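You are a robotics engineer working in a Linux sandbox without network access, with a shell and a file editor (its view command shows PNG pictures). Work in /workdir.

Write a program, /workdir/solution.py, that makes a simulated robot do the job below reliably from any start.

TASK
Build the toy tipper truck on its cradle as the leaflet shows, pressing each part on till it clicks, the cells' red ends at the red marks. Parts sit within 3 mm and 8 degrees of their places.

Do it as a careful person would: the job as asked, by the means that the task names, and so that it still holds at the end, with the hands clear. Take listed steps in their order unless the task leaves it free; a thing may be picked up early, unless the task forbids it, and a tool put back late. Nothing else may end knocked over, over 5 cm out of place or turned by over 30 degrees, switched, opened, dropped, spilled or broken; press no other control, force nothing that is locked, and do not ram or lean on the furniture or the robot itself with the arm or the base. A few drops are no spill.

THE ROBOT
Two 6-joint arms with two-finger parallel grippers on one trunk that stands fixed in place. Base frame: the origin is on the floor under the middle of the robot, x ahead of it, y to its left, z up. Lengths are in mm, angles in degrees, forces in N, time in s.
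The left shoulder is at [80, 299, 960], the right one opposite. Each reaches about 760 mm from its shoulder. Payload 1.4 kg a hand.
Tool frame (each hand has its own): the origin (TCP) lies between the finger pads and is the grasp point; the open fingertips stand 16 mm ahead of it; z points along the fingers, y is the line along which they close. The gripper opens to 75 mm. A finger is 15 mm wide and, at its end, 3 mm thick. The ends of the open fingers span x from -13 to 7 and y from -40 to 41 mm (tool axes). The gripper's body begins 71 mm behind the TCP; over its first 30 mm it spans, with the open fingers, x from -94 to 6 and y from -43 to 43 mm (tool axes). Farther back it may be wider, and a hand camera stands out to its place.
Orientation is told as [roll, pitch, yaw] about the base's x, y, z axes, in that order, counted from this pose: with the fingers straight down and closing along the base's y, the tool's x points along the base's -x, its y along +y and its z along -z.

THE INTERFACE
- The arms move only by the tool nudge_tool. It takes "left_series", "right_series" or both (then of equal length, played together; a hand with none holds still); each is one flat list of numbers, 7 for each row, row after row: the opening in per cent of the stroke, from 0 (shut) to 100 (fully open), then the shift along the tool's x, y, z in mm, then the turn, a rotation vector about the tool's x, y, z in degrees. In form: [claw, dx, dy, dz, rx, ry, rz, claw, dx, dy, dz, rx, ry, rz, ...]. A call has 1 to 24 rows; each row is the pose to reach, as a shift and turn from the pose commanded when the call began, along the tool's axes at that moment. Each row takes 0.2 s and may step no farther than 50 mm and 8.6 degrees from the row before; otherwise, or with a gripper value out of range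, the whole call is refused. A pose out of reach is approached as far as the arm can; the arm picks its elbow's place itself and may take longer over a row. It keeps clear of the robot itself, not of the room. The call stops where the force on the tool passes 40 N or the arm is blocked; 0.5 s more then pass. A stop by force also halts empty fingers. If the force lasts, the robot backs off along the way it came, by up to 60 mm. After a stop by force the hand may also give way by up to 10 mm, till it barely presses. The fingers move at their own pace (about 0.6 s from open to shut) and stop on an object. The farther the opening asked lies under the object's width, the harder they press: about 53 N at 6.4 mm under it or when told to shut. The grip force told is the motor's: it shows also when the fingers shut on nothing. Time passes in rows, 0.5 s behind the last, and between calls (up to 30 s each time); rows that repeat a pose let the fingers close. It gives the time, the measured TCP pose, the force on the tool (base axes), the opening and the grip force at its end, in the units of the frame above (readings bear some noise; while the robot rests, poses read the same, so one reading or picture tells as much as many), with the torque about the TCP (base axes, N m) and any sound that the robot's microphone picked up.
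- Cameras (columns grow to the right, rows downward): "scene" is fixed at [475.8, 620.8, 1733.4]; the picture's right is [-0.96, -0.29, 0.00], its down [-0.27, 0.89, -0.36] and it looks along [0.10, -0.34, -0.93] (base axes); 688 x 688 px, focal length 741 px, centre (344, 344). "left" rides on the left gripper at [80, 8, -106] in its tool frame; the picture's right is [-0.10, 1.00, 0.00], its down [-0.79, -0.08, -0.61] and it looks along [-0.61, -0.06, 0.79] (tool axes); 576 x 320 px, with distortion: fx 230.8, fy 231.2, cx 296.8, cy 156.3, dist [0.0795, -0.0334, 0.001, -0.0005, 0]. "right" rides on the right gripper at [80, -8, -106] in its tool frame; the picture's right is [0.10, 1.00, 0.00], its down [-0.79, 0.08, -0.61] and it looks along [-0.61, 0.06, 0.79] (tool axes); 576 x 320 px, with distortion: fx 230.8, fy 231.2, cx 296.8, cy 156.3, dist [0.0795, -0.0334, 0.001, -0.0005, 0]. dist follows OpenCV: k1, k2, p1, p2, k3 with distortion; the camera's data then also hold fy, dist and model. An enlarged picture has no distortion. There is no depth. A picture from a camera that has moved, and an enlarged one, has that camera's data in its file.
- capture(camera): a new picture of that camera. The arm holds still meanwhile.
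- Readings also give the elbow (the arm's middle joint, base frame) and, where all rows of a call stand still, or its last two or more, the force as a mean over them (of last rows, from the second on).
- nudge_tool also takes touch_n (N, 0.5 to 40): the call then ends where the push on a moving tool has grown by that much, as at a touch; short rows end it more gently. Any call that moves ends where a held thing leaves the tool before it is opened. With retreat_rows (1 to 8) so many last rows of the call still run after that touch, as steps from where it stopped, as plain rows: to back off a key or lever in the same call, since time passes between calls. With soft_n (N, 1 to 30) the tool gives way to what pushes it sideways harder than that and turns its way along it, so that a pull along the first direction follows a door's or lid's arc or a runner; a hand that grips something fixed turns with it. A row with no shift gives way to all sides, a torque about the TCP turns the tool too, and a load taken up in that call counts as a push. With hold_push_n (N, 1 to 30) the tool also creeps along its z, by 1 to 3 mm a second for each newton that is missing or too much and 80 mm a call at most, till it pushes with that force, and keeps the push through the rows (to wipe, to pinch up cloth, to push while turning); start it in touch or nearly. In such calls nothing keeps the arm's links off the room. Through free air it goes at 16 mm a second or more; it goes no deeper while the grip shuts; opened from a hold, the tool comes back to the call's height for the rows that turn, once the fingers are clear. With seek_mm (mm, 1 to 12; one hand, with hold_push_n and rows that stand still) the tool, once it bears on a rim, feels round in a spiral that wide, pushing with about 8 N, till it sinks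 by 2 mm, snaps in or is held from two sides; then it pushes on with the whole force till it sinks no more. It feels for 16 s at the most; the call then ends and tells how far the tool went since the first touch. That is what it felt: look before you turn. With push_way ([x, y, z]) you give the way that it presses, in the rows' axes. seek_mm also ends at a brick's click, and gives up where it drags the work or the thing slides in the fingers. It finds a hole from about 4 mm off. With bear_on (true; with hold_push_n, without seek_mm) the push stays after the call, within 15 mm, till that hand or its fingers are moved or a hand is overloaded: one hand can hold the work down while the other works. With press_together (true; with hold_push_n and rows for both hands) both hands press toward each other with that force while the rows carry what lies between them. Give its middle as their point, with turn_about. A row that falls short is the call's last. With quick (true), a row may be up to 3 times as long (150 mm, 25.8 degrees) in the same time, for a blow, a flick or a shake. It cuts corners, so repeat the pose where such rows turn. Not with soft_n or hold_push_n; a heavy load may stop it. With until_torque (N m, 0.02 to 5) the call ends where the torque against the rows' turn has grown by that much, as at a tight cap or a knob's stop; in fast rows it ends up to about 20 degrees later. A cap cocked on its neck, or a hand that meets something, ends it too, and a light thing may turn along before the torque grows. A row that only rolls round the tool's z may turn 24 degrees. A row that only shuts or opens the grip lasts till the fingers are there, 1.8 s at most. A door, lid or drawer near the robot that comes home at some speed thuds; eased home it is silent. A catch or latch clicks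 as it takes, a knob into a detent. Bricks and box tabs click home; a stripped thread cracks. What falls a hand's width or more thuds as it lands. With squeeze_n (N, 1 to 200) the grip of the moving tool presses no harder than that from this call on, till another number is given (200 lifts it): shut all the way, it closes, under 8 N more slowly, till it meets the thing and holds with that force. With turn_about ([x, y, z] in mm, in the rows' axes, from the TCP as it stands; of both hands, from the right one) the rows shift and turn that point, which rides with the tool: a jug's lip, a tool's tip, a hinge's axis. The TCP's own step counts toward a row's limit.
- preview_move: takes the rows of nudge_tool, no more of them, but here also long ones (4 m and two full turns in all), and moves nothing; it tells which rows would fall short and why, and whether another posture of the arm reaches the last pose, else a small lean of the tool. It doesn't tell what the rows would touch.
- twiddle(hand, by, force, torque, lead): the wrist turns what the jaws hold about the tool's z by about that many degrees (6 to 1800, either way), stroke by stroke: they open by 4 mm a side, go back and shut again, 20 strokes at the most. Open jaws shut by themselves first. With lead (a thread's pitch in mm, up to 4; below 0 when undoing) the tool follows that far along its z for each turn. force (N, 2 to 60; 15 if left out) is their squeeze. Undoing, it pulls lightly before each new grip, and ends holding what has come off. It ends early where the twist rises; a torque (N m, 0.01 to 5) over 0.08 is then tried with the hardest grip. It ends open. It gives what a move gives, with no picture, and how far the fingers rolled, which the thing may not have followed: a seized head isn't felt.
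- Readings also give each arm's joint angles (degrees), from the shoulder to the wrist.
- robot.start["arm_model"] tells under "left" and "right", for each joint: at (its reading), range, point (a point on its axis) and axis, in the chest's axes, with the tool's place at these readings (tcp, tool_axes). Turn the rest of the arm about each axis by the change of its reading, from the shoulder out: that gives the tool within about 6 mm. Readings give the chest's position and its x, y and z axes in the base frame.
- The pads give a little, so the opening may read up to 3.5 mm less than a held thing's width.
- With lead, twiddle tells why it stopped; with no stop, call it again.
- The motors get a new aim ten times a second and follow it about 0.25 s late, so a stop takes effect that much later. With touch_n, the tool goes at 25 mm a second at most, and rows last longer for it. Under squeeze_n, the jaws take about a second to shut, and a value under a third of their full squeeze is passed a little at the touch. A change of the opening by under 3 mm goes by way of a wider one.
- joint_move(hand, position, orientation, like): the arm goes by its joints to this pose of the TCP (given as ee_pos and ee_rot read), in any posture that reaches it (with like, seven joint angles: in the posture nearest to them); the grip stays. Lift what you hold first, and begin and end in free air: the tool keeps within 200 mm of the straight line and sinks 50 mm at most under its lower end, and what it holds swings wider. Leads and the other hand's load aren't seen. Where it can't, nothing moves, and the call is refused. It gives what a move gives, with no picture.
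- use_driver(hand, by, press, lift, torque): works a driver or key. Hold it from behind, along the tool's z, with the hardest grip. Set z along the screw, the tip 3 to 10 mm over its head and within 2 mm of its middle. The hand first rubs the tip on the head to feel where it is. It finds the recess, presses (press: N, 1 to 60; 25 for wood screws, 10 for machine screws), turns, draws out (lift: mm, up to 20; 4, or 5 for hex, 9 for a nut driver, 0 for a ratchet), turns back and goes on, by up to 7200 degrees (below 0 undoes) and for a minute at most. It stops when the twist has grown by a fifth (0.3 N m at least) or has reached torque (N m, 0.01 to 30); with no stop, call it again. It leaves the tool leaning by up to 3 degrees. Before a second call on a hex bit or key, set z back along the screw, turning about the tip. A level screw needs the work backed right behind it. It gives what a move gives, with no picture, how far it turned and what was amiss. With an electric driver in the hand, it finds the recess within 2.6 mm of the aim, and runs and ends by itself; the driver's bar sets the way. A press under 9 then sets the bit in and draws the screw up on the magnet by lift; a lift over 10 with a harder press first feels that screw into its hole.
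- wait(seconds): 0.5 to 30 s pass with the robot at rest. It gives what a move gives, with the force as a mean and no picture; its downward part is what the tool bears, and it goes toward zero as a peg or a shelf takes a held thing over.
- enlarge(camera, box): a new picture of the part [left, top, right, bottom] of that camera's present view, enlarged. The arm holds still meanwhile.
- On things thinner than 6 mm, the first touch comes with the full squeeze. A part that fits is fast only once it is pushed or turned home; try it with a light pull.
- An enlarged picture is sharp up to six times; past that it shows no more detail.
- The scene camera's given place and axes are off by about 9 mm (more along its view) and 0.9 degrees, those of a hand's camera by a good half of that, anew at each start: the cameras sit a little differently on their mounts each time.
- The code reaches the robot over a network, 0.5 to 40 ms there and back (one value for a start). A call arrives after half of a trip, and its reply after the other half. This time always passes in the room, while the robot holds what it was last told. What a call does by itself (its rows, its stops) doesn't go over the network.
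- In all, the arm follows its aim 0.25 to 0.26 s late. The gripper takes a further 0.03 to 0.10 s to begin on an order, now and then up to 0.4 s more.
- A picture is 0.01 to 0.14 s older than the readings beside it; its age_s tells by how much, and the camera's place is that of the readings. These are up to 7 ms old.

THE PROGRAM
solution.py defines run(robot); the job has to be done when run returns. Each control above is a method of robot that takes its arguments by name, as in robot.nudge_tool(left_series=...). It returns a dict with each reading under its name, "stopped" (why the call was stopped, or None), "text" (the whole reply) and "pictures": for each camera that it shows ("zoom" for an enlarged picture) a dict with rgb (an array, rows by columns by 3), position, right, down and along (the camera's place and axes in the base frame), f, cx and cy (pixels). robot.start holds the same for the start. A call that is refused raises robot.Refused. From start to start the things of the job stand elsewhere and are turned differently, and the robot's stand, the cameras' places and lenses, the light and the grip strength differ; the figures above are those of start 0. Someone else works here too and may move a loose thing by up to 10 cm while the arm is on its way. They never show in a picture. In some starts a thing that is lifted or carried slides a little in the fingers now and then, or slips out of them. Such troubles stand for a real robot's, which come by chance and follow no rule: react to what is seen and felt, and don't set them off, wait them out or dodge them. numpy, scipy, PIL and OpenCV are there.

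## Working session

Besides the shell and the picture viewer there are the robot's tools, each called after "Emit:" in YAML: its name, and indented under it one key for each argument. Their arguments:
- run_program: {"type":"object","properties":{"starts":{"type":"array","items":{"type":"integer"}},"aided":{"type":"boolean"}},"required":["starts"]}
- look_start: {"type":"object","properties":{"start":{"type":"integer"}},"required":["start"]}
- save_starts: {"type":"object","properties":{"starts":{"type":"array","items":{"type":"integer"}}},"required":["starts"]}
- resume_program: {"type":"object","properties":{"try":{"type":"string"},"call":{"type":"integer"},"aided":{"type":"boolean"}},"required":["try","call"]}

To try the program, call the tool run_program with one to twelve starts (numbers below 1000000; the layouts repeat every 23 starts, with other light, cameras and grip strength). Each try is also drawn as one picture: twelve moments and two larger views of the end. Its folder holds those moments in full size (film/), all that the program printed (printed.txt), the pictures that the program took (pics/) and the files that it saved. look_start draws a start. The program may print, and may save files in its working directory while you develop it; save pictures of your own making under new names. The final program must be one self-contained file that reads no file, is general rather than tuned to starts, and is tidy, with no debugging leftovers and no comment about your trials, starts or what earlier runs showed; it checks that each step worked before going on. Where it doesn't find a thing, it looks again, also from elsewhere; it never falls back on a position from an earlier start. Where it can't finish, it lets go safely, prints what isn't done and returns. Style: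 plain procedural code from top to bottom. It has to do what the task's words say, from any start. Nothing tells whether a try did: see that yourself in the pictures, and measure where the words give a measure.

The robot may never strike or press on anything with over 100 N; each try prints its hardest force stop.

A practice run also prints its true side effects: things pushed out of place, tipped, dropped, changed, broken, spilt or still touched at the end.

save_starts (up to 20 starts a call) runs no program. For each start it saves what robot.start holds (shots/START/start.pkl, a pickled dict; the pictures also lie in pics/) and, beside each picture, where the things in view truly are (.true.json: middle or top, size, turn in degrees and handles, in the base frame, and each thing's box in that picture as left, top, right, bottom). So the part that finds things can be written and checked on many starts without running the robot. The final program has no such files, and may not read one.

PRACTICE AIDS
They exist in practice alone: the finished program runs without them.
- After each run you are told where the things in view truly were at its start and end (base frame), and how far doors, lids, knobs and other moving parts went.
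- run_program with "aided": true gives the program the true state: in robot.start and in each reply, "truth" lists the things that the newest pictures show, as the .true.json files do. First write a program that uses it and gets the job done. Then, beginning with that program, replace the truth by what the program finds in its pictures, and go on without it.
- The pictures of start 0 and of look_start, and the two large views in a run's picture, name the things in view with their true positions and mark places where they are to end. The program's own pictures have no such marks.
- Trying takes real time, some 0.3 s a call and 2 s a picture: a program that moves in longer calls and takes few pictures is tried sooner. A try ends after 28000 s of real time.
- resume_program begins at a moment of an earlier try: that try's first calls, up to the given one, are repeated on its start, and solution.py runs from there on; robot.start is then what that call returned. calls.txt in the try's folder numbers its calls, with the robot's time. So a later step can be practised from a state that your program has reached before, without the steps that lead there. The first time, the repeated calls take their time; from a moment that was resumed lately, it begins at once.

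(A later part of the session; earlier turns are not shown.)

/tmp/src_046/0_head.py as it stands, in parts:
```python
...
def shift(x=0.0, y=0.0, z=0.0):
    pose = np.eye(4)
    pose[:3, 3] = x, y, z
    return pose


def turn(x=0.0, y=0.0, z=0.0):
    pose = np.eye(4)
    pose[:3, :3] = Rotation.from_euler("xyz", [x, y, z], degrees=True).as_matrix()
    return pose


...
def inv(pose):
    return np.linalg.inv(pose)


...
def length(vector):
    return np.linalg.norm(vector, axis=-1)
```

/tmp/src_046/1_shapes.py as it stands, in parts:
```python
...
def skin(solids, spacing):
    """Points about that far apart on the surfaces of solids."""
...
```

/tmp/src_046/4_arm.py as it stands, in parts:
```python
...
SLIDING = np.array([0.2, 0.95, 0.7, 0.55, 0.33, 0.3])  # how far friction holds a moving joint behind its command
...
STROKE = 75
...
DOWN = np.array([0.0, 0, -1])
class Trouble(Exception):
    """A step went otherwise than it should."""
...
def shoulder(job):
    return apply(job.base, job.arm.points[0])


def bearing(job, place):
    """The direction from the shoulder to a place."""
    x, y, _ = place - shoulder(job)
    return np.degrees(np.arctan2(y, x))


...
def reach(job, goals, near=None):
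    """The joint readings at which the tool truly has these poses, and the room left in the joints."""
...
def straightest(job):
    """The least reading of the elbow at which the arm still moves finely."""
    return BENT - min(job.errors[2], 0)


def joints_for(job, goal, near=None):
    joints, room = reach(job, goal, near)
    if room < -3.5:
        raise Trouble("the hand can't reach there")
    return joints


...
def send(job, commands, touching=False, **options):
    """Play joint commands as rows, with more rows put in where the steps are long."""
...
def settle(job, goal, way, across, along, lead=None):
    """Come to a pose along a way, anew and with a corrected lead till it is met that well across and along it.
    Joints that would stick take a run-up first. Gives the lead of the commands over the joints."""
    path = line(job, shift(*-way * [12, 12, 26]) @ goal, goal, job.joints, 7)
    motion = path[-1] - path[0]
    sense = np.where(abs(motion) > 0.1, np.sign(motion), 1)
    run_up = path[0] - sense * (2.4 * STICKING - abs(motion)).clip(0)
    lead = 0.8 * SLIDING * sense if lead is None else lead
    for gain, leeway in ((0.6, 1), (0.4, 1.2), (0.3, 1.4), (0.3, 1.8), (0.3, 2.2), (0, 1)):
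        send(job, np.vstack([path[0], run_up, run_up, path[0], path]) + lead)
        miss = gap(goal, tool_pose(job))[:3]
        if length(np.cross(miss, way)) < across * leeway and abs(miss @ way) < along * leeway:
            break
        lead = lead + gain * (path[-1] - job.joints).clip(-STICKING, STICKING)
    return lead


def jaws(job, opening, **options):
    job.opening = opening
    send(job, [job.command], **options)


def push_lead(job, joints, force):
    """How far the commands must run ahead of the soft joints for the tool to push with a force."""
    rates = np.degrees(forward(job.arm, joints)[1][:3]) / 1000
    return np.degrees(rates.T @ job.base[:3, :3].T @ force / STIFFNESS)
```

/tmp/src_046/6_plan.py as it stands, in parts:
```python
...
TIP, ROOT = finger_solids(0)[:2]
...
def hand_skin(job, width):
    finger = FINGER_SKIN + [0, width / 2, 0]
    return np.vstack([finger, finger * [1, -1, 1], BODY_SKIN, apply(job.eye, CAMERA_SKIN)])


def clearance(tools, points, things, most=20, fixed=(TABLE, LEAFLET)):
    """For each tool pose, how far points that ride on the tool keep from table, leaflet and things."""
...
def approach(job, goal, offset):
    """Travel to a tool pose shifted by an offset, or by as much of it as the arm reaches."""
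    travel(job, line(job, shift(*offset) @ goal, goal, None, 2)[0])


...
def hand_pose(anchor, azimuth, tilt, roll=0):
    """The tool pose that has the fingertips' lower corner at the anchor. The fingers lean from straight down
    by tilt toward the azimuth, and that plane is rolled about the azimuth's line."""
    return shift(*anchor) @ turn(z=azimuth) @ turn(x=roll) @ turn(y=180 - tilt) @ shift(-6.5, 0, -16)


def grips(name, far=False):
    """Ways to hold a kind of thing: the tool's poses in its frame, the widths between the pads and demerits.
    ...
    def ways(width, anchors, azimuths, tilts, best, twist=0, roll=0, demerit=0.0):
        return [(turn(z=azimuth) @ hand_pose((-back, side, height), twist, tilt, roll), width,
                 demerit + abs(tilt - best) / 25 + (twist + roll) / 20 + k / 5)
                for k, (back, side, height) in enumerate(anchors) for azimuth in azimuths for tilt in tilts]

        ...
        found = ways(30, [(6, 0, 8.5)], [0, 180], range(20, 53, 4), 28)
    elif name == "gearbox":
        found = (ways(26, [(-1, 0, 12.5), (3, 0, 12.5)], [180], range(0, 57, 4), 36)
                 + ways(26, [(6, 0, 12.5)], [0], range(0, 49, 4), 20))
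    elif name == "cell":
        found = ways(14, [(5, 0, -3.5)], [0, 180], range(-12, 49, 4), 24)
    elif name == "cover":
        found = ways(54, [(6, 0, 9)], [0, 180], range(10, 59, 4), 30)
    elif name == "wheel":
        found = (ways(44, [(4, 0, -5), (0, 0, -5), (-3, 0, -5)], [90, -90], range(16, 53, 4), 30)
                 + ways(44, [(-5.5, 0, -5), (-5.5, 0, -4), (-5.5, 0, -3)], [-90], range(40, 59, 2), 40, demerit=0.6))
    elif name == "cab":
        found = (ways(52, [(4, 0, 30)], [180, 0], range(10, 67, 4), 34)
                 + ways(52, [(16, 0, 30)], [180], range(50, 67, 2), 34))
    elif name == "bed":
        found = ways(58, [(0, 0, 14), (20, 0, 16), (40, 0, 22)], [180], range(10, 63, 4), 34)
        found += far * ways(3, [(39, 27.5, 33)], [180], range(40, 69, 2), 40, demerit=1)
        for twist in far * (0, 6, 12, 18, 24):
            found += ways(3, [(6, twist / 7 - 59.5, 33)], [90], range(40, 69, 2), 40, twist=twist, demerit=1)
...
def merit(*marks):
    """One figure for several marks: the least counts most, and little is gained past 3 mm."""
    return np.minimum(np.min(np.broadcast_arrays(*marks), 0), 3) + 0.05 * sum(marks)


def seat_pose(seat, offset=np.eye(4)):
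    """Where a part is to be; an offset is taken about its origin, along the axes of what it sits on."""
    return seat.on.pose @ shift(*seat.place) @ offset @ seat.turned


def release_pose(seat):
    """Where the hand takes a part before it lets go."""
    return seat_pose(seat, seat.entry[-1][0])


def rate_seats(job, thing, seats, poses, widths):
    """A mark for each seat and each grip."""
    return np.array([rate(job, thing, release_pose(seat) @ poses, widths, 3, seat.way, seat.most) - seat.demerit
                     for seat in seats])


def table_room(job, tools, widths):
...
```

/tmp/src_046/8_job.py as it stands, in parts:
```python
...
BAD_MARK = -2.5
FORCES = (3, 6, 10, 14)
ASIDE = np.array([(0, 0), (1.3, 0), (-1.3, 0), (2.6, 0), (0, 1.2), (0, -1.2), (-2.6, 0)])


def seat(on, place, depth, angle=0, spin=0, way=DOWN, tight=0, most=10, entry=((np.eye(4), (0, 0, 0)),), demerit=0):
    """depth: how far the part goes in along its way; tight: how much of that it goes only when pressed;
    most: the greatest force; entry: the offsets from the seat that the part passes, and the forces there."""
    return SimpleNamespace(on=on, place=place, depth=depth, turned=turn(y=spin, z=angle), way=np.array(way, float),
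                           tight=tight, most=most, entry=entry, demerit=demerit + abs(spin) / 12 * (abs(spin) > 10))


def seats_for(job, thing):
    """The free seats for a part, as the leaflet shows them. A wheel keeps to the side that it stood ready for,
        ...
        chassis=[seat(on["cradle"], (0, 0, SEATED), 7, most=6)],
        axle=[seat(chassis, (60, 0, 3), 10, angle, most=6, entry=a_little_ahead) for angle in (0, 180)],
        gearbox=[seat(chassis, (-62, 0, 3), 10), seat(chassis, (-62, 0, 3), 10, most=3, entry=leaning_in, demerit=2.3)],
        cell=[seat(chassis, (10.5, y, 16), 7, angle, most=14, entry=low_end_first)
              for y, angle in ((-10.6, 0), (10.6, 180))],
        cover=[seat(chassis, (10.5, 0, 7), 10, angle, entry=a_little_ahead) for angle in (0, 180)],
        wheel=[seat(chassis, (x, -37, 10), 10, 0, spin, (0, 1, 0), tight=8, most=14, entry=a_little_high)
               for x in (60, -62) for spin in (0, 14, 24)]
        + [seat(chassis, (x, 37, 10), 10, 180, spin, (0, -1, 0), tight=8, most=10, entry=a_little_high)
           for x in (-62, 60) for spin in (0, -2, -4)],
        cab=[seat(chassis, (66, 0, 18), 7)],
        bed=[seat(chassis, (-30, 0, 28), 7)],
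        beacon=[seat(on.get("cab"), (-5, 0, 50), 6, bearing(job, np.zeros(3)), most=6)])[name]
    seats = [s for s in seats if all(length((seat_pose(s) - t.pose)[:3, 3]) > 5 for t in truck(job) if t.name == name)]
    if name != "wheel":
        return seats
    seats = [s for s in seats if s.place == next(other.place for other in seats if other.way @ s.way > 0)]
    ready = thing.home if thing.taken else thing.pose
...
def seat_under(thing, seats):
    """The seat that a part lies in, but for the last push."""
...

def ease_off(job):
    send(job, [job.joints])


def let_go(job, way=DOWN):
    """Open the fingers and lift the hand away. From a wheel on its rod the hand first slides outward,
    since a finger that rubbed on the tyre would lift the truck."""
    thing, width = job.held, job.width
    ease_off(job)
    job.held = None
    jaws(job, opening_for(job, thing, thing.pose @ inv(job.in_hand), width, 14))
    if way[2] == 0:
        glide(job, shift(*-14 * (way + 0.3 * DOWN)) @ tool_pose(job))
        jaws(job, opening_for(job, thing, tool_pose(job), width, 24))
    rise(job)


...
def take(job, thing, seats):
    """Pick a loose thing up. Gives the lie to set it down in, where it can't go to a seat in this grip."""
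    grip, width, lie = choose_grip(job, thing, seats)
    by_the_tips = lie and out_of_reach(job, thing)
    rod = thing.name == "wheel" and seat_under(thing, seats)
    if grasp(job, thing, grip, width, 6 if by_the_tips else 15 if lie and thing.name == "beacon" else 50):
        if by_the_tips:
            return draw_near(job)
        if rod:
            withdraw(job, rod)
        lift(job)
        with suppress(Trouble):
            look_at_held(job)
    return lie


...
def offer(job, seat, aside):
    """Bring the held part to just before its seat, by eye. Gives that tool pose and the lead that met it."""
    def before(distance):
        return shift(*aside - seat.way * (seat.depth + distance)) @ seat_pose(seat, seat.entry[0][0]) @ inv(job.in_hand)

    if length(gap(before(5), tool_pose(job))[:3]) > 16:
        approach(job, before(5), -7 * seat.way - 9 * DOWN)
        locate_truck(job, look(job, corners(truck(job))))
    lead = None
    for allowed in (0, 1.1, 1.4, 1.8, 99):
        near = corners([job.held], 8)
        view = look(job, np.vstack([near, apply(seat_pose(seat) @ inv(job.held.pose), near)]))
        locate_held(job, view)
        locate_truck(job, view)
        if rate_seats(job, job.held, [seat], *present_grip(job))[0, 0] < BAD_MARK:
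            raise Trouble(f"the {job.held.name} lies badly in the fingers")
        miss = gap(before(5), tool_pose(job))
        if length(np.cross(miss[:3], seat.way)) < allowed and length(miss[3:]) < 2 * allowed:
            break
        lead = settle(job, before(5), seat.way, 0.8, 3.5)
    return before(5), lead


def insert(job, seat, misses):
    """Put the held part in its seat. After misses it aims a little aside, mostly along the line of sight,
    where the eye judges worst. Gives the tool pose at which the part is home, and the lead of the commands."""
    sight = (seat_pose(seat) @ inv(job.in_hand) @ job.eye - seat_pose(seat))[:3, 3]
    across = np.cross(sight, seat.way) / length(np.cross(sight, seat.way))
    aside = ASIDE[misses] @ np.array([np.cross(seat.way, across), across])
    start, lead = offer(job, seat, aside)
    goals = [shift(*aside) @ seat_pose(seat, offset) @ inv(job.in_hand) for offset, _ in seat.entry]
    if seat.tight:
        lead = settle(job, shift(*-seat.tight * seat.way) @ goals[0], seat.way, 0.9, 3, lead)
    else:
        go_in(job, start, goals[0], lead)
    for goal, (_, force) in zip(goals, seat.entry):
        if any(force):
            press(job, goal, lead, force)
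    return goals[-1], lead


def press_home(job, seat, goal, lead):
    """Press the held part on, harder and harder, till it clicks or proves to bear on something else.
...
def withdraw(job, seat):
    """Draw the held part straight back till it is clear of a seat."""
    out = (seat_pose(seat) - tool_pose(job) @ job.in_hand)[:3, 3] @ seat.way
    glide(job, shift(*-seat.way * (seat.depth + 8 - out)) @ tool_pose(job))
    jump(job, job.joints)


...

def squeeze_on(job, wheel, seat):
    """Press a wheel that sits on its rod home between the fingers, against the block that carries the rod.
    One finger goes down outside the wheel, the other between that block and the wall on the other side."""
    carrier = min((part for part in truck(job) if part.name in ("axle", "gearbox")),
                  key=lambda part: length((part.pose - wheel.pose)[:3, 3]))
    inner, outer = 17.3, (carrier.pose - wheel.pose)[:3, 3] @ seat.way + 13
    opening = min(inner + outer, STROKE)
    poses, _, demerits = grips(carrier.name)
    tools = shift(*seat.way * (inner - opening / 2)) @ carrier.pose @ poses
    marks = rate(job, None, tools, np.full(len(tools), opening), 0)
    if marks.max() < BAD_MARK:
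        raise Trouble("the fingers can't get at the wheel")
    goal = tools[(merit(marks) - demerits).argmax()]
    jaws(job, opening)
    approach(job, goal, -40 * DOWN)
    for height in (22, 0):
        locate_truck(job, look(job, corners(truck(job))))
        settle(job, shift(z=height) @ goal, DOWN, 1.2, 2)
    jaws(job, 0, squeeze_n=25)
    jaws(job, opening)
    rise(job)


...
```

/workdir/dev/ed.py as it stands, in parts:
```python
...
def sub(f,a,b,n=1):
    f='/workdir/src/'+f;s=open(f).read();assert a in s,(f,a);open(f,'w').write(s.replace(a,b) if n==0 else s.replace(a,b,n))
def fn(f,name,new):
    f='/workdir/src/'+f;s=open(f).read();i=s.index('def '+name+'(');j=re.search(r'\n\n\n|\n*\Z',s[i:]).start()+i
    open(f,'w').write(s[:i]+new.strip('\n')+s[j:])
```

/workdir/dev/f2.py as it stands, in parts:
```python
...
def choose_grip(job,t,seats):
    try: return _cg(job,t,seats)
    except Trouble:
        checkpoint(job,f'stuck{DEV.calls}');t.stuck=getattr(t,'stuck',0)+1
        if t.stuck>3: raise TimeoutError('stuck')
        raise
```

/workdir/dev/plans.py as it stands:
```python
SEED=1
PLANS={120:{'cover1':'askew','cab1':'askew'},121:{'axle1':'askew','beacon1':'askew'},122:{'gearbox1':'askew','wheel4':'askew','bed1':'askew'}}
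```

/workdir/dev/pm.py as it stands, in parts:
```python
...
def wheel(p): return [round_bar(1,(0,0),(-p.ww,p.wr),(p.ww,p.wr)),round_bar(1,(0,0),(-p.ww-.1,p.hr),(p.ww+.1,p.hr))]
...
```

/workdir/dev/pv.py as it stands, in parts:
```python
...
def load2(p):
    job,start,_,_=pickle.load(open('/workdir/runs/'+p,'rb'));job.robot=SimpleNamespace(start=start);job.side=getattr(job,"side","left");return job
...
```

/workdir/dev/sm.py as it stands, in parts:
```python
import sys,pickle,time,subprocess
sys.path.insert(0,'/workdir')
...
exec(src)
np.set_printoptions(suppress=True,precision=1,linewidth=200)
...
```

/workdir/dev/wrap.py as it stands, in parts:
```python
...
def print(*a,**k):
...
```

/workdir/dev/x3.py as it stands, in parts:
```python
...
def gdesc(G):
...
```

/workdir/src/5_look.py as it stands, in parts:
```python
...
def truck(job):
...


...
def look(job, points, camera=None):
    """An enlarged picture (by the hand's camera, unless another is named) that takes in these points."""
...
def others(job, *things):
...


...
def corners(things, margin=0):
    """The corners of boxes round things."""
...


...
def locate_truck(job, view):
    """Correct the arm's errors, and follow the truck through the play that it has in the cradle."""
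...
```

```bash
cd /workdir && cat > /tmp/u8.py <<'E'
exec(open('/workdir/dev/pv.py').read())
job=load2(sys.argv[1])
parts=[p for p in truck(job) if p.name in('chassis','gearbox','cover')]
ch=[p for p in parts if p.name=='chassis'][0]
F=np.vstack([skin([TIP,ROOT],1.2)]);F=F[F[:,0]>-3]
def sk(w): f=F+[0,w/2,0];return np.vstack([f,f*[1,-1,1]])
S=sk(43)
def tool(t,h,ay,d,pitch,spin,dz=0.4):
    g=turn(z=-90)@hand_pose((ay,0,h),0,t)
    return ch.pose@shift(-62,37+d,10+dz)@shift(y=-8)@turn(x=pitch)@shift(y=8)@turn(y=spin,z=180)@g
print('err',job.errors[2],straightest(job))
for t,h,ay,p,se,ss in [(52,-3,5.5,0,-2,-2),(52,-3,5.5,0,0,0),(58,-5,5.5,0,0,0),(55,-3,5.5,0,0,0),(52,-3,5.5,4,0,0),(52,-3,5.5,6,0,0),(52,-3,5.5,6,3,0),(52,-3,5.5,6,6,0),(52,-3,5.5,8,6,0),(50,-3,5.5,8,3,0),(50,-3,3,8,3,0),(52,-3,3,6,3,0),(52,-3,3,6,0,-2),(52,-3,7,6,3,0),(54,-3,5.5,6,6,0),(54,-3,5.5,4,3,0),(48,-3,3,8,3,0)]:
    A=np.array([tool(t,h,ay,d,p,se) for d in (27,20,15,12,10,8)]+[tool(t,h,ay,d,0,ss) for d in (6.5,3,0)])
    q,room=reach(job,A)
    print(t,h,ay,'p',p,'s',se,ss,'elbow',(q[:,2]+min(job.errors[2],0)).round(),'clear',clearance(A,S,parts,6))
E
python3 /tmp/u8.py 046_start165/ck_wheel1.pkl; python3 /tmp/u8.py 046_start142/ck_wheel1.pkl | head -8;python3 /tmp/u8.py 046_start138/ck_wheel1.pkl | head -4
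```

```text
err -3.131003657014074 35.13100365701408
52 -3 5.5 p 0 s -2 -2 elbow [18. 28. 34. 36. 38. 40. 41. 43. 45.] clear [6.  3.6 0.8 0.5 0.4 1.2 1.7 2.3 1.6]
52 -3 5.5 p 0 s 0 0 elbow [18. 18. 28. 31. 33. 35. 36. 39. 41.] clear [6.  4.8 2.2 2.  1.8 2.1 2.6 2.7 1. ]
58 -5 5.5 p 0 s 0 0 elbow [39. 44. 47. 49. 50. 51. 51. 53. 54.] clear [ 1.7 -1.4 -0.2  0.3  0.8  1.4  0.7 -0.9 -1.2]
55 -3 5.5 p 0 s 0 0 elbow [28. 35. 39. 41. 43. 44. 45. 47. 48.] clear [5.9 2.5 0.6 0.8 1.7 2.2 2.3 1.6 0.2]
52 -3 5.5 p 4 s 0 0 elbow [32. 38. 42. 44. 45. 46. 36. 39. 41.] clear [5.8 2.6 0.8 1.  1.9 2.4 2.6 2.7 1. ]
52 -3 5.5 p 6 s 0 0 elbow [39. 44. 47. 48. 49. 50. 36. 39. 41.] clear [4.4 1.5 0.4 1.3 2.  2.2 2.6 2.7 1. ]
52 -3 5.5 p 6 s 3 0 elbow [32. 38. 41. 43. 44. 46. 36. 39. 41.] clear [6.  3.4 2.6 2.6 3.4 3.4 2.6 2.7 1. ]
52 -3 5.5 p 6 s 6 0 elbow [18. 30. 35. 37. 39. 40. 36. 39. 41.] clear [6.  5.5 4.8 4.3 3.2 2.2 2.6 2.7 1. ]
52 -3 5.5 p 8 s 6 0 elbow [31. 37. 40. 42. 44. 45. 36. 39. 41.] clear [6.  4.5 4.1 3.8 2.8 1.8 2.6 2.7 1. ]
50 -3 5.5 p 8 s 3 0 elbow [31. 38. 41. 43. 44. 45. 27. 31. 34.] clear [6.  3.8 3.  2.9 3.4 3.9 2.4 3.5 1.6]
50 -3 3 p 8 s 3 0 elbow [34. 39. 43. 45. 46. 47. 30. 34. 36.] clear [5.3 2.7 2.6 3.6 3.3 2.2 3.2 1.9 0.1]
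52 -3 3 p 6 s 3 0 elbow [34. 40. 43. 45. 46. 47. 38. 41. 43.] clear [ 4.9  2.4  2.4  3.5  2.9  1.8  3.2  1.2 -0.3]
52 -3 3 p 6 s 0 -2 elbow [41. 45. 48. 50. 51. 52. 42. 44. 46.] clear [2.9 0.2 1.1 2.  2.  2.7 2.  1.9 0.4]
52 -3 7 p 6 s 3 0 elbow [30. 37. 40. 42. 44. 45. 35. 38. 40.] clear [6.  4.  2.5 2.5 2.8 3.6 2.1 3.2 1.9]
54 -3 5.5 p 6 s 6 0 elbow [31. 37. 41. 43. 44. 45. 42. 44. 46.] clear [6.  4.1 3.7 3.3 2.3 1.3 2.6 2.  0.4]
54 -3 5.5 p 4 s 3 0 elbow [32. 38. 42. 43. 45. 46. 42. 44. 46.] clear [5.8 3.1 2.2 2.5 3.3 2.9 2.6 2.  0.4]
48 -3 3 p 8 s 3 0 elbow [24. 33. 37. 39. 41. 42. 18. 23. 27.] clear [6.  3.9 3.4 3.4 4.1 3.1 3.1 2.6 0.6]
err -4.17214373346551 36.17214373346551
52 -3 5.5 p 0 s -2 -2 elbow [18. 18. 26. 30. 32. 34. 35. 38. 40.] clear [6.  3.6 0.8 0.5 0.4 1.2 1.7 2.3 1.6]
52 -3 5.5 p 0 s 0 0 elbow [18. 18. 18. 20. 24. 27. 29. 33. 35.] clear [6.  4.8 2.2 2.  1.8 2.1 2.6 2.7 1. ]
58 -5 5.5 p 0 s 0 0 elbow [33. 39. 42. 44. 45. 46. 47. 49. 51.] clear [ 1.7 -1.4 -0.2  0.3  0.8  1.4  0.7 -0.9 -1.2]
55 -3 5.5 p 0 s 0 0 elbow [18. 28. 33. 36. 37. 39. 40. 42. 44.] clear [5.9 2.5 0.6 0.8 1.7 2.2 2.3 1.6 0.2]
52 -3 5.5 p 4 s 0 0 elbow [23. 32. 36. 39. 40. 41. 29. 33. 35.] clear [5.8 2.6 0.8 1.  1.9 2.4 2.6 2.7 1. ]
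52 -3 5.5 p 6 s 0 0 elbow [33. 39. 42. 44. 45. 46. 29. 33. 35.] clear [4.4 1.5 0.4 1.3 2.  2.2 2.6 2.7 1. ]
52 -3 5.5 p 6 s 3 0 elbow [20. 31. 35. 38. 39. 41. 29. 33. 35.] clear [6.  3.4 2.6 2.6 3.4 3.4 2.6 2.7 1. ]
err 0.41039134211611294 32
52 -3 5.5 p 0 s -2 -2 elbow [52. 55. 57. 59. 60. 60. 61. 62. 64.] clear [6.  3.6 0.8 0.5 0.4 1.2 1.7 2.3 1.6]
52 -3 5.5 p 0 s 0 0 elbow [49. 53. 55. 56. 57. 58. 59. 60. 61.] clear [6.  4.8 2.2 2.  1.8 2.1 2.6 2.7 1. ]
58 -5 5.5 p 0 s 0 0 elbow [60. 63. 65. 66. 67. 67. 68. 69. 70.] clear [ 1.7 -1.4 -0.2  0.3  0.8  1.4  0.7 -0.9 -1.2]
```

```bash
cd /workdir && cat > /tmp/u9.py <<'E'
exec(open('/workdir/dev/pv.py').read())
R={}
for f in sorted(glob.glob('/workdir/runs/04[2-6]*/ck_wheel1.pkl')):
    s=int(f.split('_start')[1].split('/')[0]);job=load2(f[14:])
    g=turn(z=-90)@hand_pose((5.5,0,-3),0,50)
    q,room=reach(job,shift(-62,52,50)@turn(z=180)@g)
    R.setdefault(s%23,[]).append(f"{f[14:17]}_{s}: {length(shoulder(job)[:2]-[-62,37]):.0f} z{shoulder(job)[2]:.0f} b{bearing(job,np.array([-62,37,0])):.0f} e{q[2]:.0f}")
for k in sorted(R): print(k,R[k])
E
python3 /tmp/u9.py
```

```text
0 ['044_69: 617 z167 b124 e52', '045_92: 625 z161 b125 e52', '046_138: 597 z175 b126 e52']
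1 ['044_70: 594 z172 b125 e60']
2 ['045_94: 625 z181 b125 e55']
3 ['044_72: 622 z185 b125 e56']
4 ['045_119: 627 z185 b126 e21', '045_96: 603 z191 b126 e21', '046_142: 605 z182 b126 e22', '046_165: 622 z183 b124 e21', '046_188: 620 z165 b125 e22']
5 ['044_74: 619 z177 b126 e56', '046_120: 615 z170 b125 e56']
6 ['046_121: 636 z180 b126 e42']
7 ['045_76: 626 z156 b125 e56']
9 ['045_78: 618 z179 b126 e57', '046_124: 629 z174 b126 e57']
10 ['046_125: 623 z190 b124 e54']
11 ['044_57: 637 z179 b125 e61', '045_80: 620 z171 b126 e60', '046_126: 616 z180 b126 e61']
12 ['046_127: 616 z190 b124 e43']
13 ['044_59: 621 z164 b125 e58']
14 ['043_37: 553 z183 b176 e138', '045_83: 569 z153 b175 e138']
15 ['044_61: 625 z169 b123 e49']
16 ['045_85: 613 z169 b125 e59']
17 ['043_17: 621 z177 b128 e56', '045_86: 634 z171 b127 e56']
18 ['044_18: 632 z164 b125 e60']
19 ['043_19: 630 z166 b124 e46', '045_88: 623 z164 b125 e47']
20 ['044_20: 617 z165 b124 e52']
21 ['044_21: 642 z167 b124 e58']
22 ['043_22: 604 z180 b124 e46', '045_91: 648 z178 b125 e48']
```

```bash
cd /workdir && ls dev; cat dev/ed.py; cat dev/f1.py 2>/dev/null; cat /tmp/u4.py; sed -n '/^def fit(/,/^def /p' src/3_see.py; sed -n 143,212p src/2_parts.py
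```

```text
P.json
b1.py
b2.py
b3.py
ba.py
base0.py
cal0.py
cams0.pkl
d1.py
d2.py
dd.py
e1.py
e1x.py
e2.py
e3.py
ed.py
f.pkl
f1.py
f2.py
g.py
geo.py
h0.pkl
h0.py
h1.pkl
h1.py
h10.pkl
h2.pkl
h2.py
h3.py
h4.py
h4a.txt
h4b.txt
h5.py
h6.py
j.pkl
j0.py
j1.py
j2.py
j3.py
j_old.pkl
kin0.py
lay.pkl
models.py
o1.py
o1.txt
o2.py
o3.py
plans.py
pm.py
pv.py
r.py
r1.py
sh.py
sm.py
t1.py
w1.py
wrap.py
x1.py
x2.py
x3.py
import re
def sub(f,a,b,n=1):
    f='/workdir/src/'+f;s=open(f).read();assert a in s,(f,a);open(f,'w').write(s.replace(a,b) if n==0 else s.replace(a,b,n))
def fn(f,name,new):
    f='/workdir/src/'+f;s=open(f).read();i=s.index('def '+name+'(');j=re.search(r'\n\n\n|\n*\Z',s[i:]).start()+i
    open(f,'w').write(s[:i]+new.strip('\n')+s[j:])
import traceback
START=int(os.path.basename(os.getcwd()).split('_start')[-1]) if '_start' in os.getcwd() else -1
PLAN=PLANS.get(START,{})
DEV.mode=None;DEV.rng=np.random.default_rng(START%1000+7*SEED)
def force_drop(job,where):
    t=job.held
    if t and DEV.mode==where:
        DEV.mode=None;print(f'FORCED DROP {t.name} {where} at',middle_of(new_thing(t.name,tool_pose(job)@job.in_hand)))
        job.robot.nudge_tool(left_series=[min(100,(job.width+9)/.75),0,0,0,0,0,0]*2) if job.width>20 else job.robot.nudge_tool(left_series=[(job.width+9)/.75,0,0,0,0,0,0]*2)
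        jaws(job,0)
_offer=offer
def offer(job,seat,aside):
    DEV.offering=True
    try: r=_offer(job,seat,aside)
    finally: DEV.offering=False
    force_drop(job,'seat');return r
DEV.offering=False
_approach=approach
def approach(job,goal,offset):
    force_drop(job,'lift')
    if job.held and DEV.offering and DEV.mode=='way':
        mid=(reach(job,shift(z=25)@goal)[0]+raised(job,job.joints,50))/2;travel(job,mid);force_drop(job,'way')
    _approach(job,goal,offset)
    if job.held and DEV.offering:
        force_drop(job,'above')
        if DEV.mode=='near':
            travel(job,reach(job,shift(*DEV.rng.uniform((-18,-28,4),(18,6,15)))@tool_pose(job),job.joints)[0]);force_drop(job,'near')
def build_truck(job):
    for name in PLAN.get('parts',PARTS):
        name,_,DEV.mode=name.partition(':')
        if DEV.calls>PLAN.get('cap',1400): break
        DEV.cap=DEV.calls+PLAN.get('each',380)
        loose = [thing for thing in job.things if thing.name == name and not thing.fitted and not getattr(thing,'skip',0)]
        t=min(loose, key=lambda thing: np.inf if thing.lost else thing.pose[:2, 3] @ [1, 0.7])
        try: mount(job,t)
        except Exception as e:
            DEV.cap=1e9;print('FAILED',name,repr(e));t.skip=1
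            if not isinstance(e,(Trouble,TimeoutError)): print(' '+traceback.format_exc())
            if not PLAN and isinstance(e,(Trouble,TimeoutError)): raise Trouble('stop')
            job.held=None;job.clicked=False
            with suppress(Trouble): recover(job,[])
            w=[w for w in whats_true(job,t.name) if all(length(middle_of(o)-w[0])>9 for o in others(job,t) if o.name==t.name)]
            if w: t.pose,t.lost=shift(*w[0][0])@turn(z=w[0][1])@turn(x=w[0][2]-90*(name=='wheel'))@shift(*-KINDS[name].middle),False
            if name=='chassis': break
        DEV.cap=1e9
_cg=choose_grip
def choose_grip(job,t,seats):
    try: return _cg(job,t,seats)
    except Trouble:
        checkpoint(job,f'stuck{DEV.calls}');t.stuck=getattr(t,'stuck',0)+1
        if t.stuck>3: raise TimeoutError('stuck')
        raise
_ph=press_home
def press_home(job,s,g,l):
    if DEV.mode=='soft': s=SimpleNamespace(**{**vars(s),'most':3})
    _ph(job,s,g,l)
exec(open('/workdir/dev/pv.py').read())
for run in sys.argv[1:]:
    P=picmap(run);log=open(f'/workdir/runs/{run}/log.txt').read();ck=None;n=0
    for l in log.split('\n'):
        m=re.match(r'== CK (\w+) call',l)
        if m and not m[1].startswith(('seek','stuck')): ck=m[1];n=0
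        m=re.match(r' pose_askew\[(\d+)\] (\w+)',l)
        if not m: continue
        n+=1
        if not (ck.startswith(('bed','beacon','chassis','wheel4','cab')) or m[2]=='ASKEW') or n>3: continue
        job=load2(f'{run}/ck_{ck}.pkl');job.held=None
        view=getview(job,P[int(m[1])]);place_truck(job,shift(z=SEATED))
        parts=truck(job)[1:]
        sights=[(joined(parts), block(job, view, parts))]
        sight=np.r_[job.scene[:3,3]/length(job.scene[:3,3]),0,0,0]
        kept, moved = (fit(sights, np.eye(4), np.c_[np.diag(spread),8*sight], parts[0].pose) for spread in ((.5, 1, 0.3, 0.3, 0.2, 0.5), (4, 4, 3, 5, 1.5, 3)))
        far=length(np.cross(apply(moved.pose - np.eye(4), corners(parts[:1])),sight[:3])).max()
        print(run[9:],ck,m[2],f'kept {kept.share:.2f} {gap(kept.pose@parts[0].pose,parts[0].pose)} moved {moved.share:.2f} {gap(moved.pose@parts[0].pose,parts[0].pose)} gain {moved.share-kept.share:.2f} far {far:.1f}',flush=True)
def fit(sights, pose, spread, pivot=None):
    """Fit one pose to pairs of a shape and a view. spread: how far it may be off along and about the pivot's axes,
    as six figures or as the columns of a matrix. The result's share tells how much of its edges is there."""
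    pivot = pose if pivot is None else pivot
    axes = spread if np.ndim(spread) == 2 else np.diag(spread)[:, np.array(spread) > 0]
    rest = inv(pivot) @ pose

    def place(state):
        return pivot @ from_six(axes @ state) @ rest

    starts = [np.zeros(axes.shape[1])] + search(place, axes.shape[1], sights)
    return max((refine(place, state, sights) for state in starts), key=lambda result: result.share)


def facing_spots(view, sort, pose):
PARTS = ["chassis", "axle", "gearbox"] + 2 * ["cell"] + ["cover"] + 4 * ["wheel"] + ["cab", "bed", "beacon"]

# How things may come to lie when they fall, as turns about x and y, and the axes that the round ones have.
UPRIGHT = (0, 0)
LIES = dict(axle=[(0, 90)], gearbox=[(0, -90), (0, 180)], cover=[(0, 90), (90, 0), (0, 180)],
            wheel=[(90, 0), (-90, 0)], cab=[(0, -90), (0, 99), (90, 0), (-90, 0), (0, 180)],
            bed=[(0, 90), (90, 0), (-90, 0), (0, 171)], beacon=[(0, 90), (0, 180)])
AXES = dict(cell=0, wheel=1, beacon=2)

# Where they can be held however they lie: the axis that the fingers close along, the width and the place.
HANDLES = dict(chassis=[(1, 54, (0, 0, 8))], axle=[(1, 30, (0, 0, 7))], cell=[(1, 14, (0, 0, 0))],
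               gearbox=[(1, 26, (-1, 0, 8)), (1, 26, (-1, 0, 15))],
               wheel=[(0, 44, (0, y, 0)) for y in (0, -5, 5, -9, 9)] + [(1, 16, (0, 0, 12))],
               cover=[(1, 54, (0, 0, 11)), (0, 58, (0, 0, 17))], cab=[(1, 52, (-2, 0, 28)), (0, 47, (0, 0, 18))],
               bed=[(1, 58, (20, 0, 20)), (0, 3, (59.5, 0, 36))], beacon=[(1, 16, (0, 0, 7))])

# Ranges of hue, saturation and value, in pictures that are balanced to give the cradle its own colour.
CRADLE_COLOUR = np.array([220, 215, 160])
COLOURS = dict(cream=(25, 95, 0.1, 0.6, 0.4, 1), yellow=(32, 62, 0.45, 1, 0.25, 1), orange=(8, 38, 0.5, 1, 0.35, 1),
               red=(-25, 14, 0.4, 1, 0.2, 1), green=(95, 175, 0.25, 1, 0.12, 1), white=(-60, 300, 0, 0.25, 0.55, 1),
               light=(-60, 300, 0, 0.26, 0.48, 1), dark=(-60, 300, 0, 0.15, 0, 0.45), black=(-60, 300, 0, 0.2, 0, 0.28))


def lying(name, lie):
    """The pose of a thing that lies in this way on the table, with its middle over the origin."""
    pose = turn(*lie) @ shift(*-KINDS[name].middle)
    return shift(z=-apply(pose, KINDS[name].form.corners)[:, 2].min()) @ pose


def lie_of(thing):
    return max([UPRIGHT] + LIES.get(thing.name, []), key=lambda lie: turn(*lie)[2, :3] @ thing.pose[2, :3])


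def better_lies(name, lie):
    """The ways to lie that are nearer to upright than this one, the nearest first."""
    return [other for other in [UPRIGHT] + LIES.get(name, []) if turn(*other)[2, 2] > turn(*lie)[2, 2] + 0.5]


def fallen(name):
    """A kind with spots that tell it however it lies: some that show its colours, and some that show a change."""
    result = SimpleNamespace(**vars(KINDS[name]))
    some = result.middle + 0.8 * (np.random.default_rng(0).permutation(result.skin)[:40] - result.middle)
    colours = " ".join(sorted({colour for colour, _ in result.spots}))
    result.spots = [(colours, spot) for spot in [result.middle, *some]]
    if name == "cell":
        result.spots = 5 * KINDS[name].spots
    if name == "gearbox":
        result.spots += 5 * (patch("light", (16, 22), (-2, 2), 20) + patch("dark", (16, 22), (-2, 2), 1.4))
    if name == "wheel":
        result.spots = [(colour, spot) for colour, radius in (("black", 18), ("yellow", 8))
                        for spot in round_bar(1, (0, 0), (-7, radius), (7, radius))[::2]]
    result.spots = result.spots + [("change", spot) for spot in some]
    return result


def on_end(name, pose):
    """Whether it is a round thing whose axis stands upright."""
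    return name in AXES and abs(pose[2, AXES[name]]) > 0.97


def spun(name, angle):
    """A turn about a round thing's own axis."""
    return from_six(angle * np.eye(6)[3 + AXES.get(name, 0)])


def freedom(name, shifts, turns):
    """A spread along and about a thing's own axes; a round one's spin can't be seen."""
    return [shifts] * 3 + [turns * (axis != AXES.get(name)) for axis in range(3)]
```

```bash
cd /workdir && for r in 042 043 044 045 046; do for f in runs/${r}_start*/log.txt; do n=$(grep -c "left the tool" $f); if [ $n -gt 0 ]; then echo "$f $(grep -E '^[a-z]+: .*(left the|was moved|isn.t where)' $f | cut -d: -f1 | uniq -c | tr -s ' \n' ' ') => $(tail -1 $f | cut -c1-60)"; fi; done; done
```

```text
runs/043_start22/log.txt  1 cover 1 wheel 1 bed  => The truck is built.
runs/044_start59/log.txt  1 chassis 1 cell 1 bed  => The truck is built.
runs/044_start69/log.txt  1 cell 3 wheel  => Not fitted: wheel, wheel, cab, bed, beacon
runs/044_start70/log.txt  2 bed  => The truck is built.
runs/044_start73/log.txt  1 gearbox  => Not fitted: gearbox, cell, cell, cover, wheel, wheel, wheel,
runs/045_start76/log.txt  1 bed  => The truck is built.
runs/045_start78/log.txt  1 gearbox 2 bed  => The truck is built.
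runs/045_start80/log.txt  1 axle  => The truck is built.
runs/045_start92/log.txt  10 wheel  => Not fitted: wheel, cab, bed, beacon
runs/046_start123/log.txt  1 axle 15 wheel  => Not fitted: wheel, wheel, wheel, wheel, cab, bed, beacon
runs/046_start138/log.txt  1 beacon  => The truck is built.
runs/046_start165/log.txt  4 wheel  => Not fitted: wheel, wheel, wheel, wheel, cab, bed, beacongrep: runs/042_start*/log.txt: No such file or directory
bash: [: -gt: unary operator expected
```

```bash
cd /workdir && python3 - <<'E'
import sys;sys.path.insert(0,'/workdir/dev')
from ed import *
# sloped lane
sub('8_job.py','''def seat(on, place, depth, angle=0, spin=0, way=DOWN, tight=0, most=10, entry=((np.eye(4), (0, 0, 0)),), demerit=0):
    """depth: how far the part goes in along its way; tight: how much of that it goes only when pressed;
    most: the greatest force; entry: the offsets from the seat that the part passes, and the forces there."""
    return SimpleNamespace(on=on, place=place, depth=depth, turned=turn(y=spin, z=angle), way=np.array(way, float),
                           tight=tight, most=most, entry=entry, demerit=demerit + abs(spin) / 12 * (abs(spin) > 10))''',
'''def seat(on, place, depth, angle=0, spin=0, way=DOWN, tight=0, slope=0, most=10, entry=STRAIGHT_IN, demerit=0):
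    """depth: how far the part goes in along its way; tight: how much of that it goes only when pressed;
    slope: how steeply the lane falls that leads there; most: the greatest force;
    entry: the offsets from the seat that the part passes, and the forces there."""
    return SimpleNamespace(on=on, place=place, depth=depth, turned=turn(y=spin, z=angle), way=np.array(way, float),
                           tight=tight, lane=way + slope * DOWN, most=most, entry=entry,
                           demerit=demerit + abs(spin) / 12 * (abs(spin) > 10))''')
sub('8_job.py','''FORCES = (3, 6, 10, 14)
''','''FORCES = (3, 6, 10, 14)
STRAIGHT_IN = [(np.eye(4), (0, 0, 0))]
''')
sub('8_job.py','''        + [seat(chassis, (x, 37, 10), 10, 180, spin, (0, -1, 0), tight=8, most=10, entry=a_little_high)
           for x in (-62, 60) for spin in (0, -2, -4)],''','''        + [seat(chassis, (x, 37, 10), 10, 180, spin, (0, -1, 0), tight=8, slope=slope, entry=a_little_high)
           for x, slope in ((-62, 0.3), (60, 0)) for spin in (0, -2, -4)],''')
sub('8_job.py','''        return shift(*aside - seat.way * (seat.depth + distance)) @ seat_pose(seat, seat.entry[0][0]) @ inv(job.in_hand)''',
'''        back = seat.way * seat.tight + seat.lane * (seat.depth - seat.tight + distance)
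        return shift(*aside - back) @ seat_pose(seat, seat.entry[0][0]) @ inv(job.in_hand)''')
sub('8_job.py','''        if length(np.cross(miss[:3], seat.way)) < allowed and length(miss[3:]) < 2 * allowed:
            break
        lead = settle(job, before(5), seat.way, 0.8, 3.5)''','''        if length(np.cross(miss[:3], seat.lane)) < allowed and length(miss[3:]) < 2 * allowed:
            break
        lead = settle(job, before(5), seat.lane, 0.8, 3.5)''')
sub('8_job.py','@ goals[0], seat.way, 0.9, 3, lead)','@ goals[0], seat.lane, 0.9, 3, lead)')
sub('4_arm.py','shift(*-way * [12, 12, 26]) @ goal','shift(*-way * (26 if way[2] == -1 else 12)) @ goal')
fn('6_plan.py','rate','''
def rate(job, thing, tools, widths, spare, way=DOWN, force=0, lane=None):
    """A mark in mm for how well the hand can hold a thing at these tool poses, having come along a lane
    and at last along a way."""
    lane = way if lane is None else lane
    joints, room = reach(job, tools)
    for k in np.flatnonzero(room > 0) if force else ():
        pushing = joints[k] + push_lead(job, joints[k], force * way)
        room[k] = min(room[k], (pushing - job.arm.limits[0]).min(), (job.arm.limits[1] - pushing).min())
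    before, room_before = reach(job, shift(*-18 * way) @ tools, joints)
    bend, least_bend = (angles[:, 2] - straightest(job) for angles in (joints, np.minimum(joints, before)))
    marks = np.min([room, room_before + 3, 0.5 + least_bend / 10, 3 + least_bend / 2], 0).clip(max=8)
    if force:
        marks = np.minimum(marks, bend / 2 - 3 if way[2] else least_bend / 4 - 1.5)
    for width in set(widths):
        points = hand_skin(job, min(width + spare, STROKE))
        for back in (0 * way, 8 * way, 8 * way + 6 * lane):
            some = np.flatnonzero((widths == width) & (marks > -4))
            clear = clearance(shift(*-back) @ tools[some], points, others(job, thing), 8)
            marks[some] = np.minimum(marks[some], clear)
    return marks
''')
fn('6_plan.py','rate_seats','''
def rate_seats(job, thing, seats, poses, widths):
    """A mark for each seat and each grip."""
    return np.array([rate(job, thing, release_pose(seat) @ poses, widths, 1 if seat.tight else 3, seat.way, seat.most,
                          seat.lane) - seat.demerit for seat in seats])
''')
sub('6_plan.py','ways(44, [(-5.5, 0, -5), (-5.5, 0, -4), (-5.5, 0, -3)], [-90], range(40, 59, 2), 40, demerit=0.6))',
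 'ways(44, outer_edge, [-90], range(40, 61, 2), 40, demerit=0.6))')
sub('6_plan.py','''    elif name == "wheel":
''','''    elif name == "wheel":
        outer_edge = [(-5.5, 0, -5), (-5.5, 0, -4), (-5.5, 0, -3), (-7, 0, -3)]
''')
# gentle release, withdraw
fn('8_job.py','ease_off','''
def ease_off(job, share=1):
    send(job, [job.command + share * (job.joints - job.command)])
''')
sub('8_job.py','''    """Open the fingers and lift the hand away. From a wheel on its rod the hand first slides outward,
    since a finger that rubbed on the tyre would lift the truck."""
    thing, width = job.held, job.width
    ease_off(job)''','''    """Open the fingers and lift the hand away. On a wheel the hand keeps some of its push till then, lest it
    pull the wheel off, and it first slides outward, since a finger that rubbed on the tyre would lift the truck."""
    thing, width = job.held, job.width
    ease_off(job, 1 if way[2] else 0.5)''')
sub('8_job.py','''    rod = thing.name == "wheel" and seat_under(thing, seats)
''','''    rods = [seat for seat in seats if seat.tight and length((seat_pose(seat) - thing.pose)[:3, 3]) < 12]
''')
sub('8_job.py','''        if rod:
            withdraw(job, rod)''','''        if rods:
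            withdraw(job, rods[0])''')
# press on again
sub('8_job.py','''def squeeze_on(job, wheel, seat):
    """Press a wheel that sits on its rod home between the fingers, against the block that carries the rod.
''','''def straddle(job, goal, opening):
    """Bring the open fingers down to a pose at the truck, by eye."""
    jaws(job, opening)
    approach(job, goal, -40 * DOWN)
    for height in (22, 0):
        locate_truck(job, look(job, corners(truck(job))))
        settle(job, shift(z=height) @ goal, DOWN, 1.2, 2)


def pull_on(job, wheel, seat):
    """Take a wheel that sits on its rod by its tyre again, and press it home."""
    poses, widths, _ = grips(wheel.name)
    homes = release_pose(seat) @ poses
    out = shift(*-seat.way * max((seat_pose(seat) - wheel.pose)[:3, 3] @ seat.way, 1))
    marks = np.minimum(rate(job, wheel, homes, widths, 0), rate(job, wheel, out @ homes, widths, 8))
    if marks.max() < BAD_MARK:
        raise Trouble("the fingers can't get at the wheel")
    home = homes[marks.argmax()]
    straddle(job, out @ home, widths[0] + 8)
    jaws(job, 0, squeeze_n=50)
    lead = SLIDING * np.sign(joints_for(job, home, job.joints) - joints_for(job, out @ home, job.joints))
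    press_home(job, seat, home, lead)
    job.held, job.held_width, job.in_hand = wheel, job.width, inv(home) @ wheel.pose
    let_go(job, seat.way)


def squeeze_on(job, wheel, seat):
    """Press a wheel that sits on its rod home between the fingers, against the block that carries the rod.
''')
sub('8_job.py','''        raise Trouble("the fingers can't get at the wheel")
    goal = tools[(merit(marks) - demerits).argmax()]
    jaws(job, opening)
    approach(job, goal, -40 * DOWN)
    for height in (22, 0):
        locate_truck(job, look(job, corners(truck(job))))
        settle(job, shift(z=height) @ goal, DOWN, 1.2, 2)
    jaws(job, 0, squeeze_n=25)''','''        return pull_on(job, wheel, seat)
    straddle(job, tools[(merit(marks) - demerits).argmax()], opening)
    jaws(job, 0, squeeze_n=25)''')
E
python3 build.py dev/x3.py dev/plans.py dev/f2.py dev/r.py; cat dev/sm.py
cat > /tmp/u6.py <<'E'
exec(open('/workdir/dev/pv.py').read())
for r in sys.argv[1:]:
    job=load2(r)
    for t in job.things: t.guessed=[]
    t=[t for t in job.things if t.name=='wheel' and not t.fitted];t=min(t,key=lambda t:t.pose[:2,3]@[1,.7])
    if t.pose[1,1]>0 and t.pose[1,3]>0: t.pose=t.pose@turn(z=180);t.home=t.pose.copy()
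    seats=seats_for(job,t);t0=time.time()
    g,w,lie=choose_grip(job,t,seats);m=rate_seats(job,t,seats,g[None],np.array([w]))[:,0];s=seats[m.argmax()]
    tl=np.array([shift(*-min(d,8)*s.way-max(d-8,0)*s.lane)@release_pose(s)@g for d in (20,15,11,8,4,0)]);q,room=reach(job,tl)
    print(r[9:12],gdesc(g),lie,'marks',m,'elbow',(q[:,2]+min(job.errors[2],0)).round(),'clear',clearance(tl,hand_skin(job,43),truck(job),6),'here',rate(job,t,(t.pose@g)[None],np.array([w]),8),f'{time.time()-t0:.0f}s')
E
python3 /tmp/u6.py 046_start{165,142,188,138,120,121,127,126}/ck_wheel1.pkl 046_start165/ck_wheel1_550.pkl 046_start188/ck_wheel1_448.pkl 046_start{120,121}/ck_{cover1,wheel2,wheel3}.pkl
```

```text
import sys,pickle,time,subprocess
sys.path.insert(0,'/workdir')
src=''.join(open(f).read() for f in sorted(__import__('glob').glob('/workdir/src/*.py')))
exec(src)
np.set_printoptions(suppress=True,precision=1,linewidth=200)
def load(p):
    job,start,_,_=pickle.load(open('/workdir/runs/'+p,'rb'))
    for t in job.things: t.holder=KINDS[t.name].rest>0 if not hasattr(t,'holder') else t.holder
    return job
def gdesc(G):
    z=G[:3,2];y=G[:3,1];az=np.degrees(np.arctan2(-y[0],y[1]));return f'N {apply(G,[6.5,0,16])} az {az:.0f} tilt {np.degrees(np.arctan2(z[0]*np.cos(np.radians(az))+z[1]*np.sin(np.radians(az)),-z[2])):.0f} yz {y[2]:.2f}'
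_load=load
def load(p):
    job=_load(p)
    if not hasattr(job,'side'): job.side='left'
    return job
165 N [ 0.  -5.5 -3. ] az -90 tilt 56 yz 0.00 None marks [ 0.3 -0.9 -1.6] elbow [38. 42. 45. 46. 48. 51.] clear [4.4 1.6 1.6 1.7 1.8 0.3] here [8.] 0s
142 N [ 0.  -5.5 -4. ] az -90 tilt 58 yz 0.00 None marks [-0.2 -0.8 -0.9] elbow [39. 42. 45. 46. 49. 51.] clear [ 2.3  0.6  1.5  1.8  0.6 -0.1] here [8.] 0s
188 N [ 0.  -5.5 -4. ] az -90 tilt 56 yz 0.00 None marks [-0.3 -0.9 -1.5] elbow [35. 39. 42. 44. 46. 48.] clear [3.8 1.  1.6 1.6 1.2 0.1] here [8.] 0s
138 N [ 0.  -5.5 -4. ] az -90 tilt 48 yz 0.00 None marks [ 1.6  0.2 -1.1] elbow [43. 46. 48. 50. 52. 54.] clear [6.  6.  3.5 2.4 3.2 1.8] here [8.] 1s
120 N [ 0.  -5.5 -3. ] az -90 tilt 48 yz 0.00 None marks [ 2.3  0.9 -0.5] elbow [48. 51. 53. 55. 56. 58.] clear [6.  6.  4.2 3.1 3.2 2.3] here [8.] 1s
121 N [ 0.  -5.5 -4. ] az -90 tilt 52 yz 0.00 None marks [ 1.   0.7 -0.2] elbow [44. 47. 49. 50. 52. 54.] clear [6.  3.4 1.4 2.1 2.6 1. ] here [8.] 0s
127 N [ 0.  -5.5 -4. ] az -90 tilt 52 yz 0.00 None marks [ 1.   0.8 -0.1] elbow [43. 46. 48. 50. 52. 54.] clear [6.  3.5 1.5 2.2 2.6 1. ] here [8.] 0s
126 N [ 0.  -5.5 -4. ] az -90 tilt 46 yz 0.00 None marks [ 2.4  0.9 -0.5] elbow [50. 52. 54. 56. 57. 59.] clear [6.  6.  4.6 3.2 2.9 2.4] here [8.] 1s
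165 N [ 0.  -5.5 -4. ] az -90 tilt 58 yz 0.00 None marks [-0.3 -0.9 -0.8] elbow [36. 40. 43. 45. 47. 49.] clear [ 2.1  0.5  1.4  1.8  0.5 -0.1] here [6.] 0s
188 N [ 0.  -5.5 -4. ] az -90 tilt 58 yz 0.00 None marks [-0.2 -0.9 -0.9] elbow [35. 39. 42. 44. 46. 48.] clear [ 2.2  0.6  1.5  1.8  0.5 -0.1] here [6.3] 0s
120 N [-0. -4. -5.] az 90 tilt 36 yz 0.00 None marks [3.4 2.4 0.4] elbow [103. 102. 101. 100.  99.  98.] clear [6.  6.  6.  6.  6.  3.4] here [8.] 0s
120 N [-0. -4. -5.] az 90 tilt 32 yz 0.00 None marks [3.2 2.  0.6] elbow [68. 66. 65. 64. 62. 61.] clear [6.  6.  6.  6.  6.  3.2] here [8.] 0s
120 N [ 0. -3. -5.] az -90 tilt 28 yz 0.00 None marks [1.6 1.6 1.9] elbow [52. 55. 57. 58. 60. 62.] clear [6.  6.  6.  6.  5.6 1.8] here [6.5] 1s
121 N [-0. -4. -5.] az 90 tilt 36 yz 0.00 None marks [3.4 2.4 0.4] elbow [99. 98. 97. 96. 95. 94.] clear [6.  6.  6.  6.  6.  3.4] here [8.] 0s
121 N [-0. -4. -5.] az 90 tilt 36 yz 0.00 None marks [3.1 2.9 1.7] elbow [65. 63. 62. 61. 59. 58.] clear [6. 6. 6. 6. 6. 4.] here [8.] 0s
121 N [ 0. -7. -3.] az -90 tilt 40 yz 0.00 None marks [1.4 1.5 1.5] elbow [66. 68. 70. 71. 73. 74.] clear [6.  6.  6.  6.  4.3 1.5] here [7.6] 1s
```

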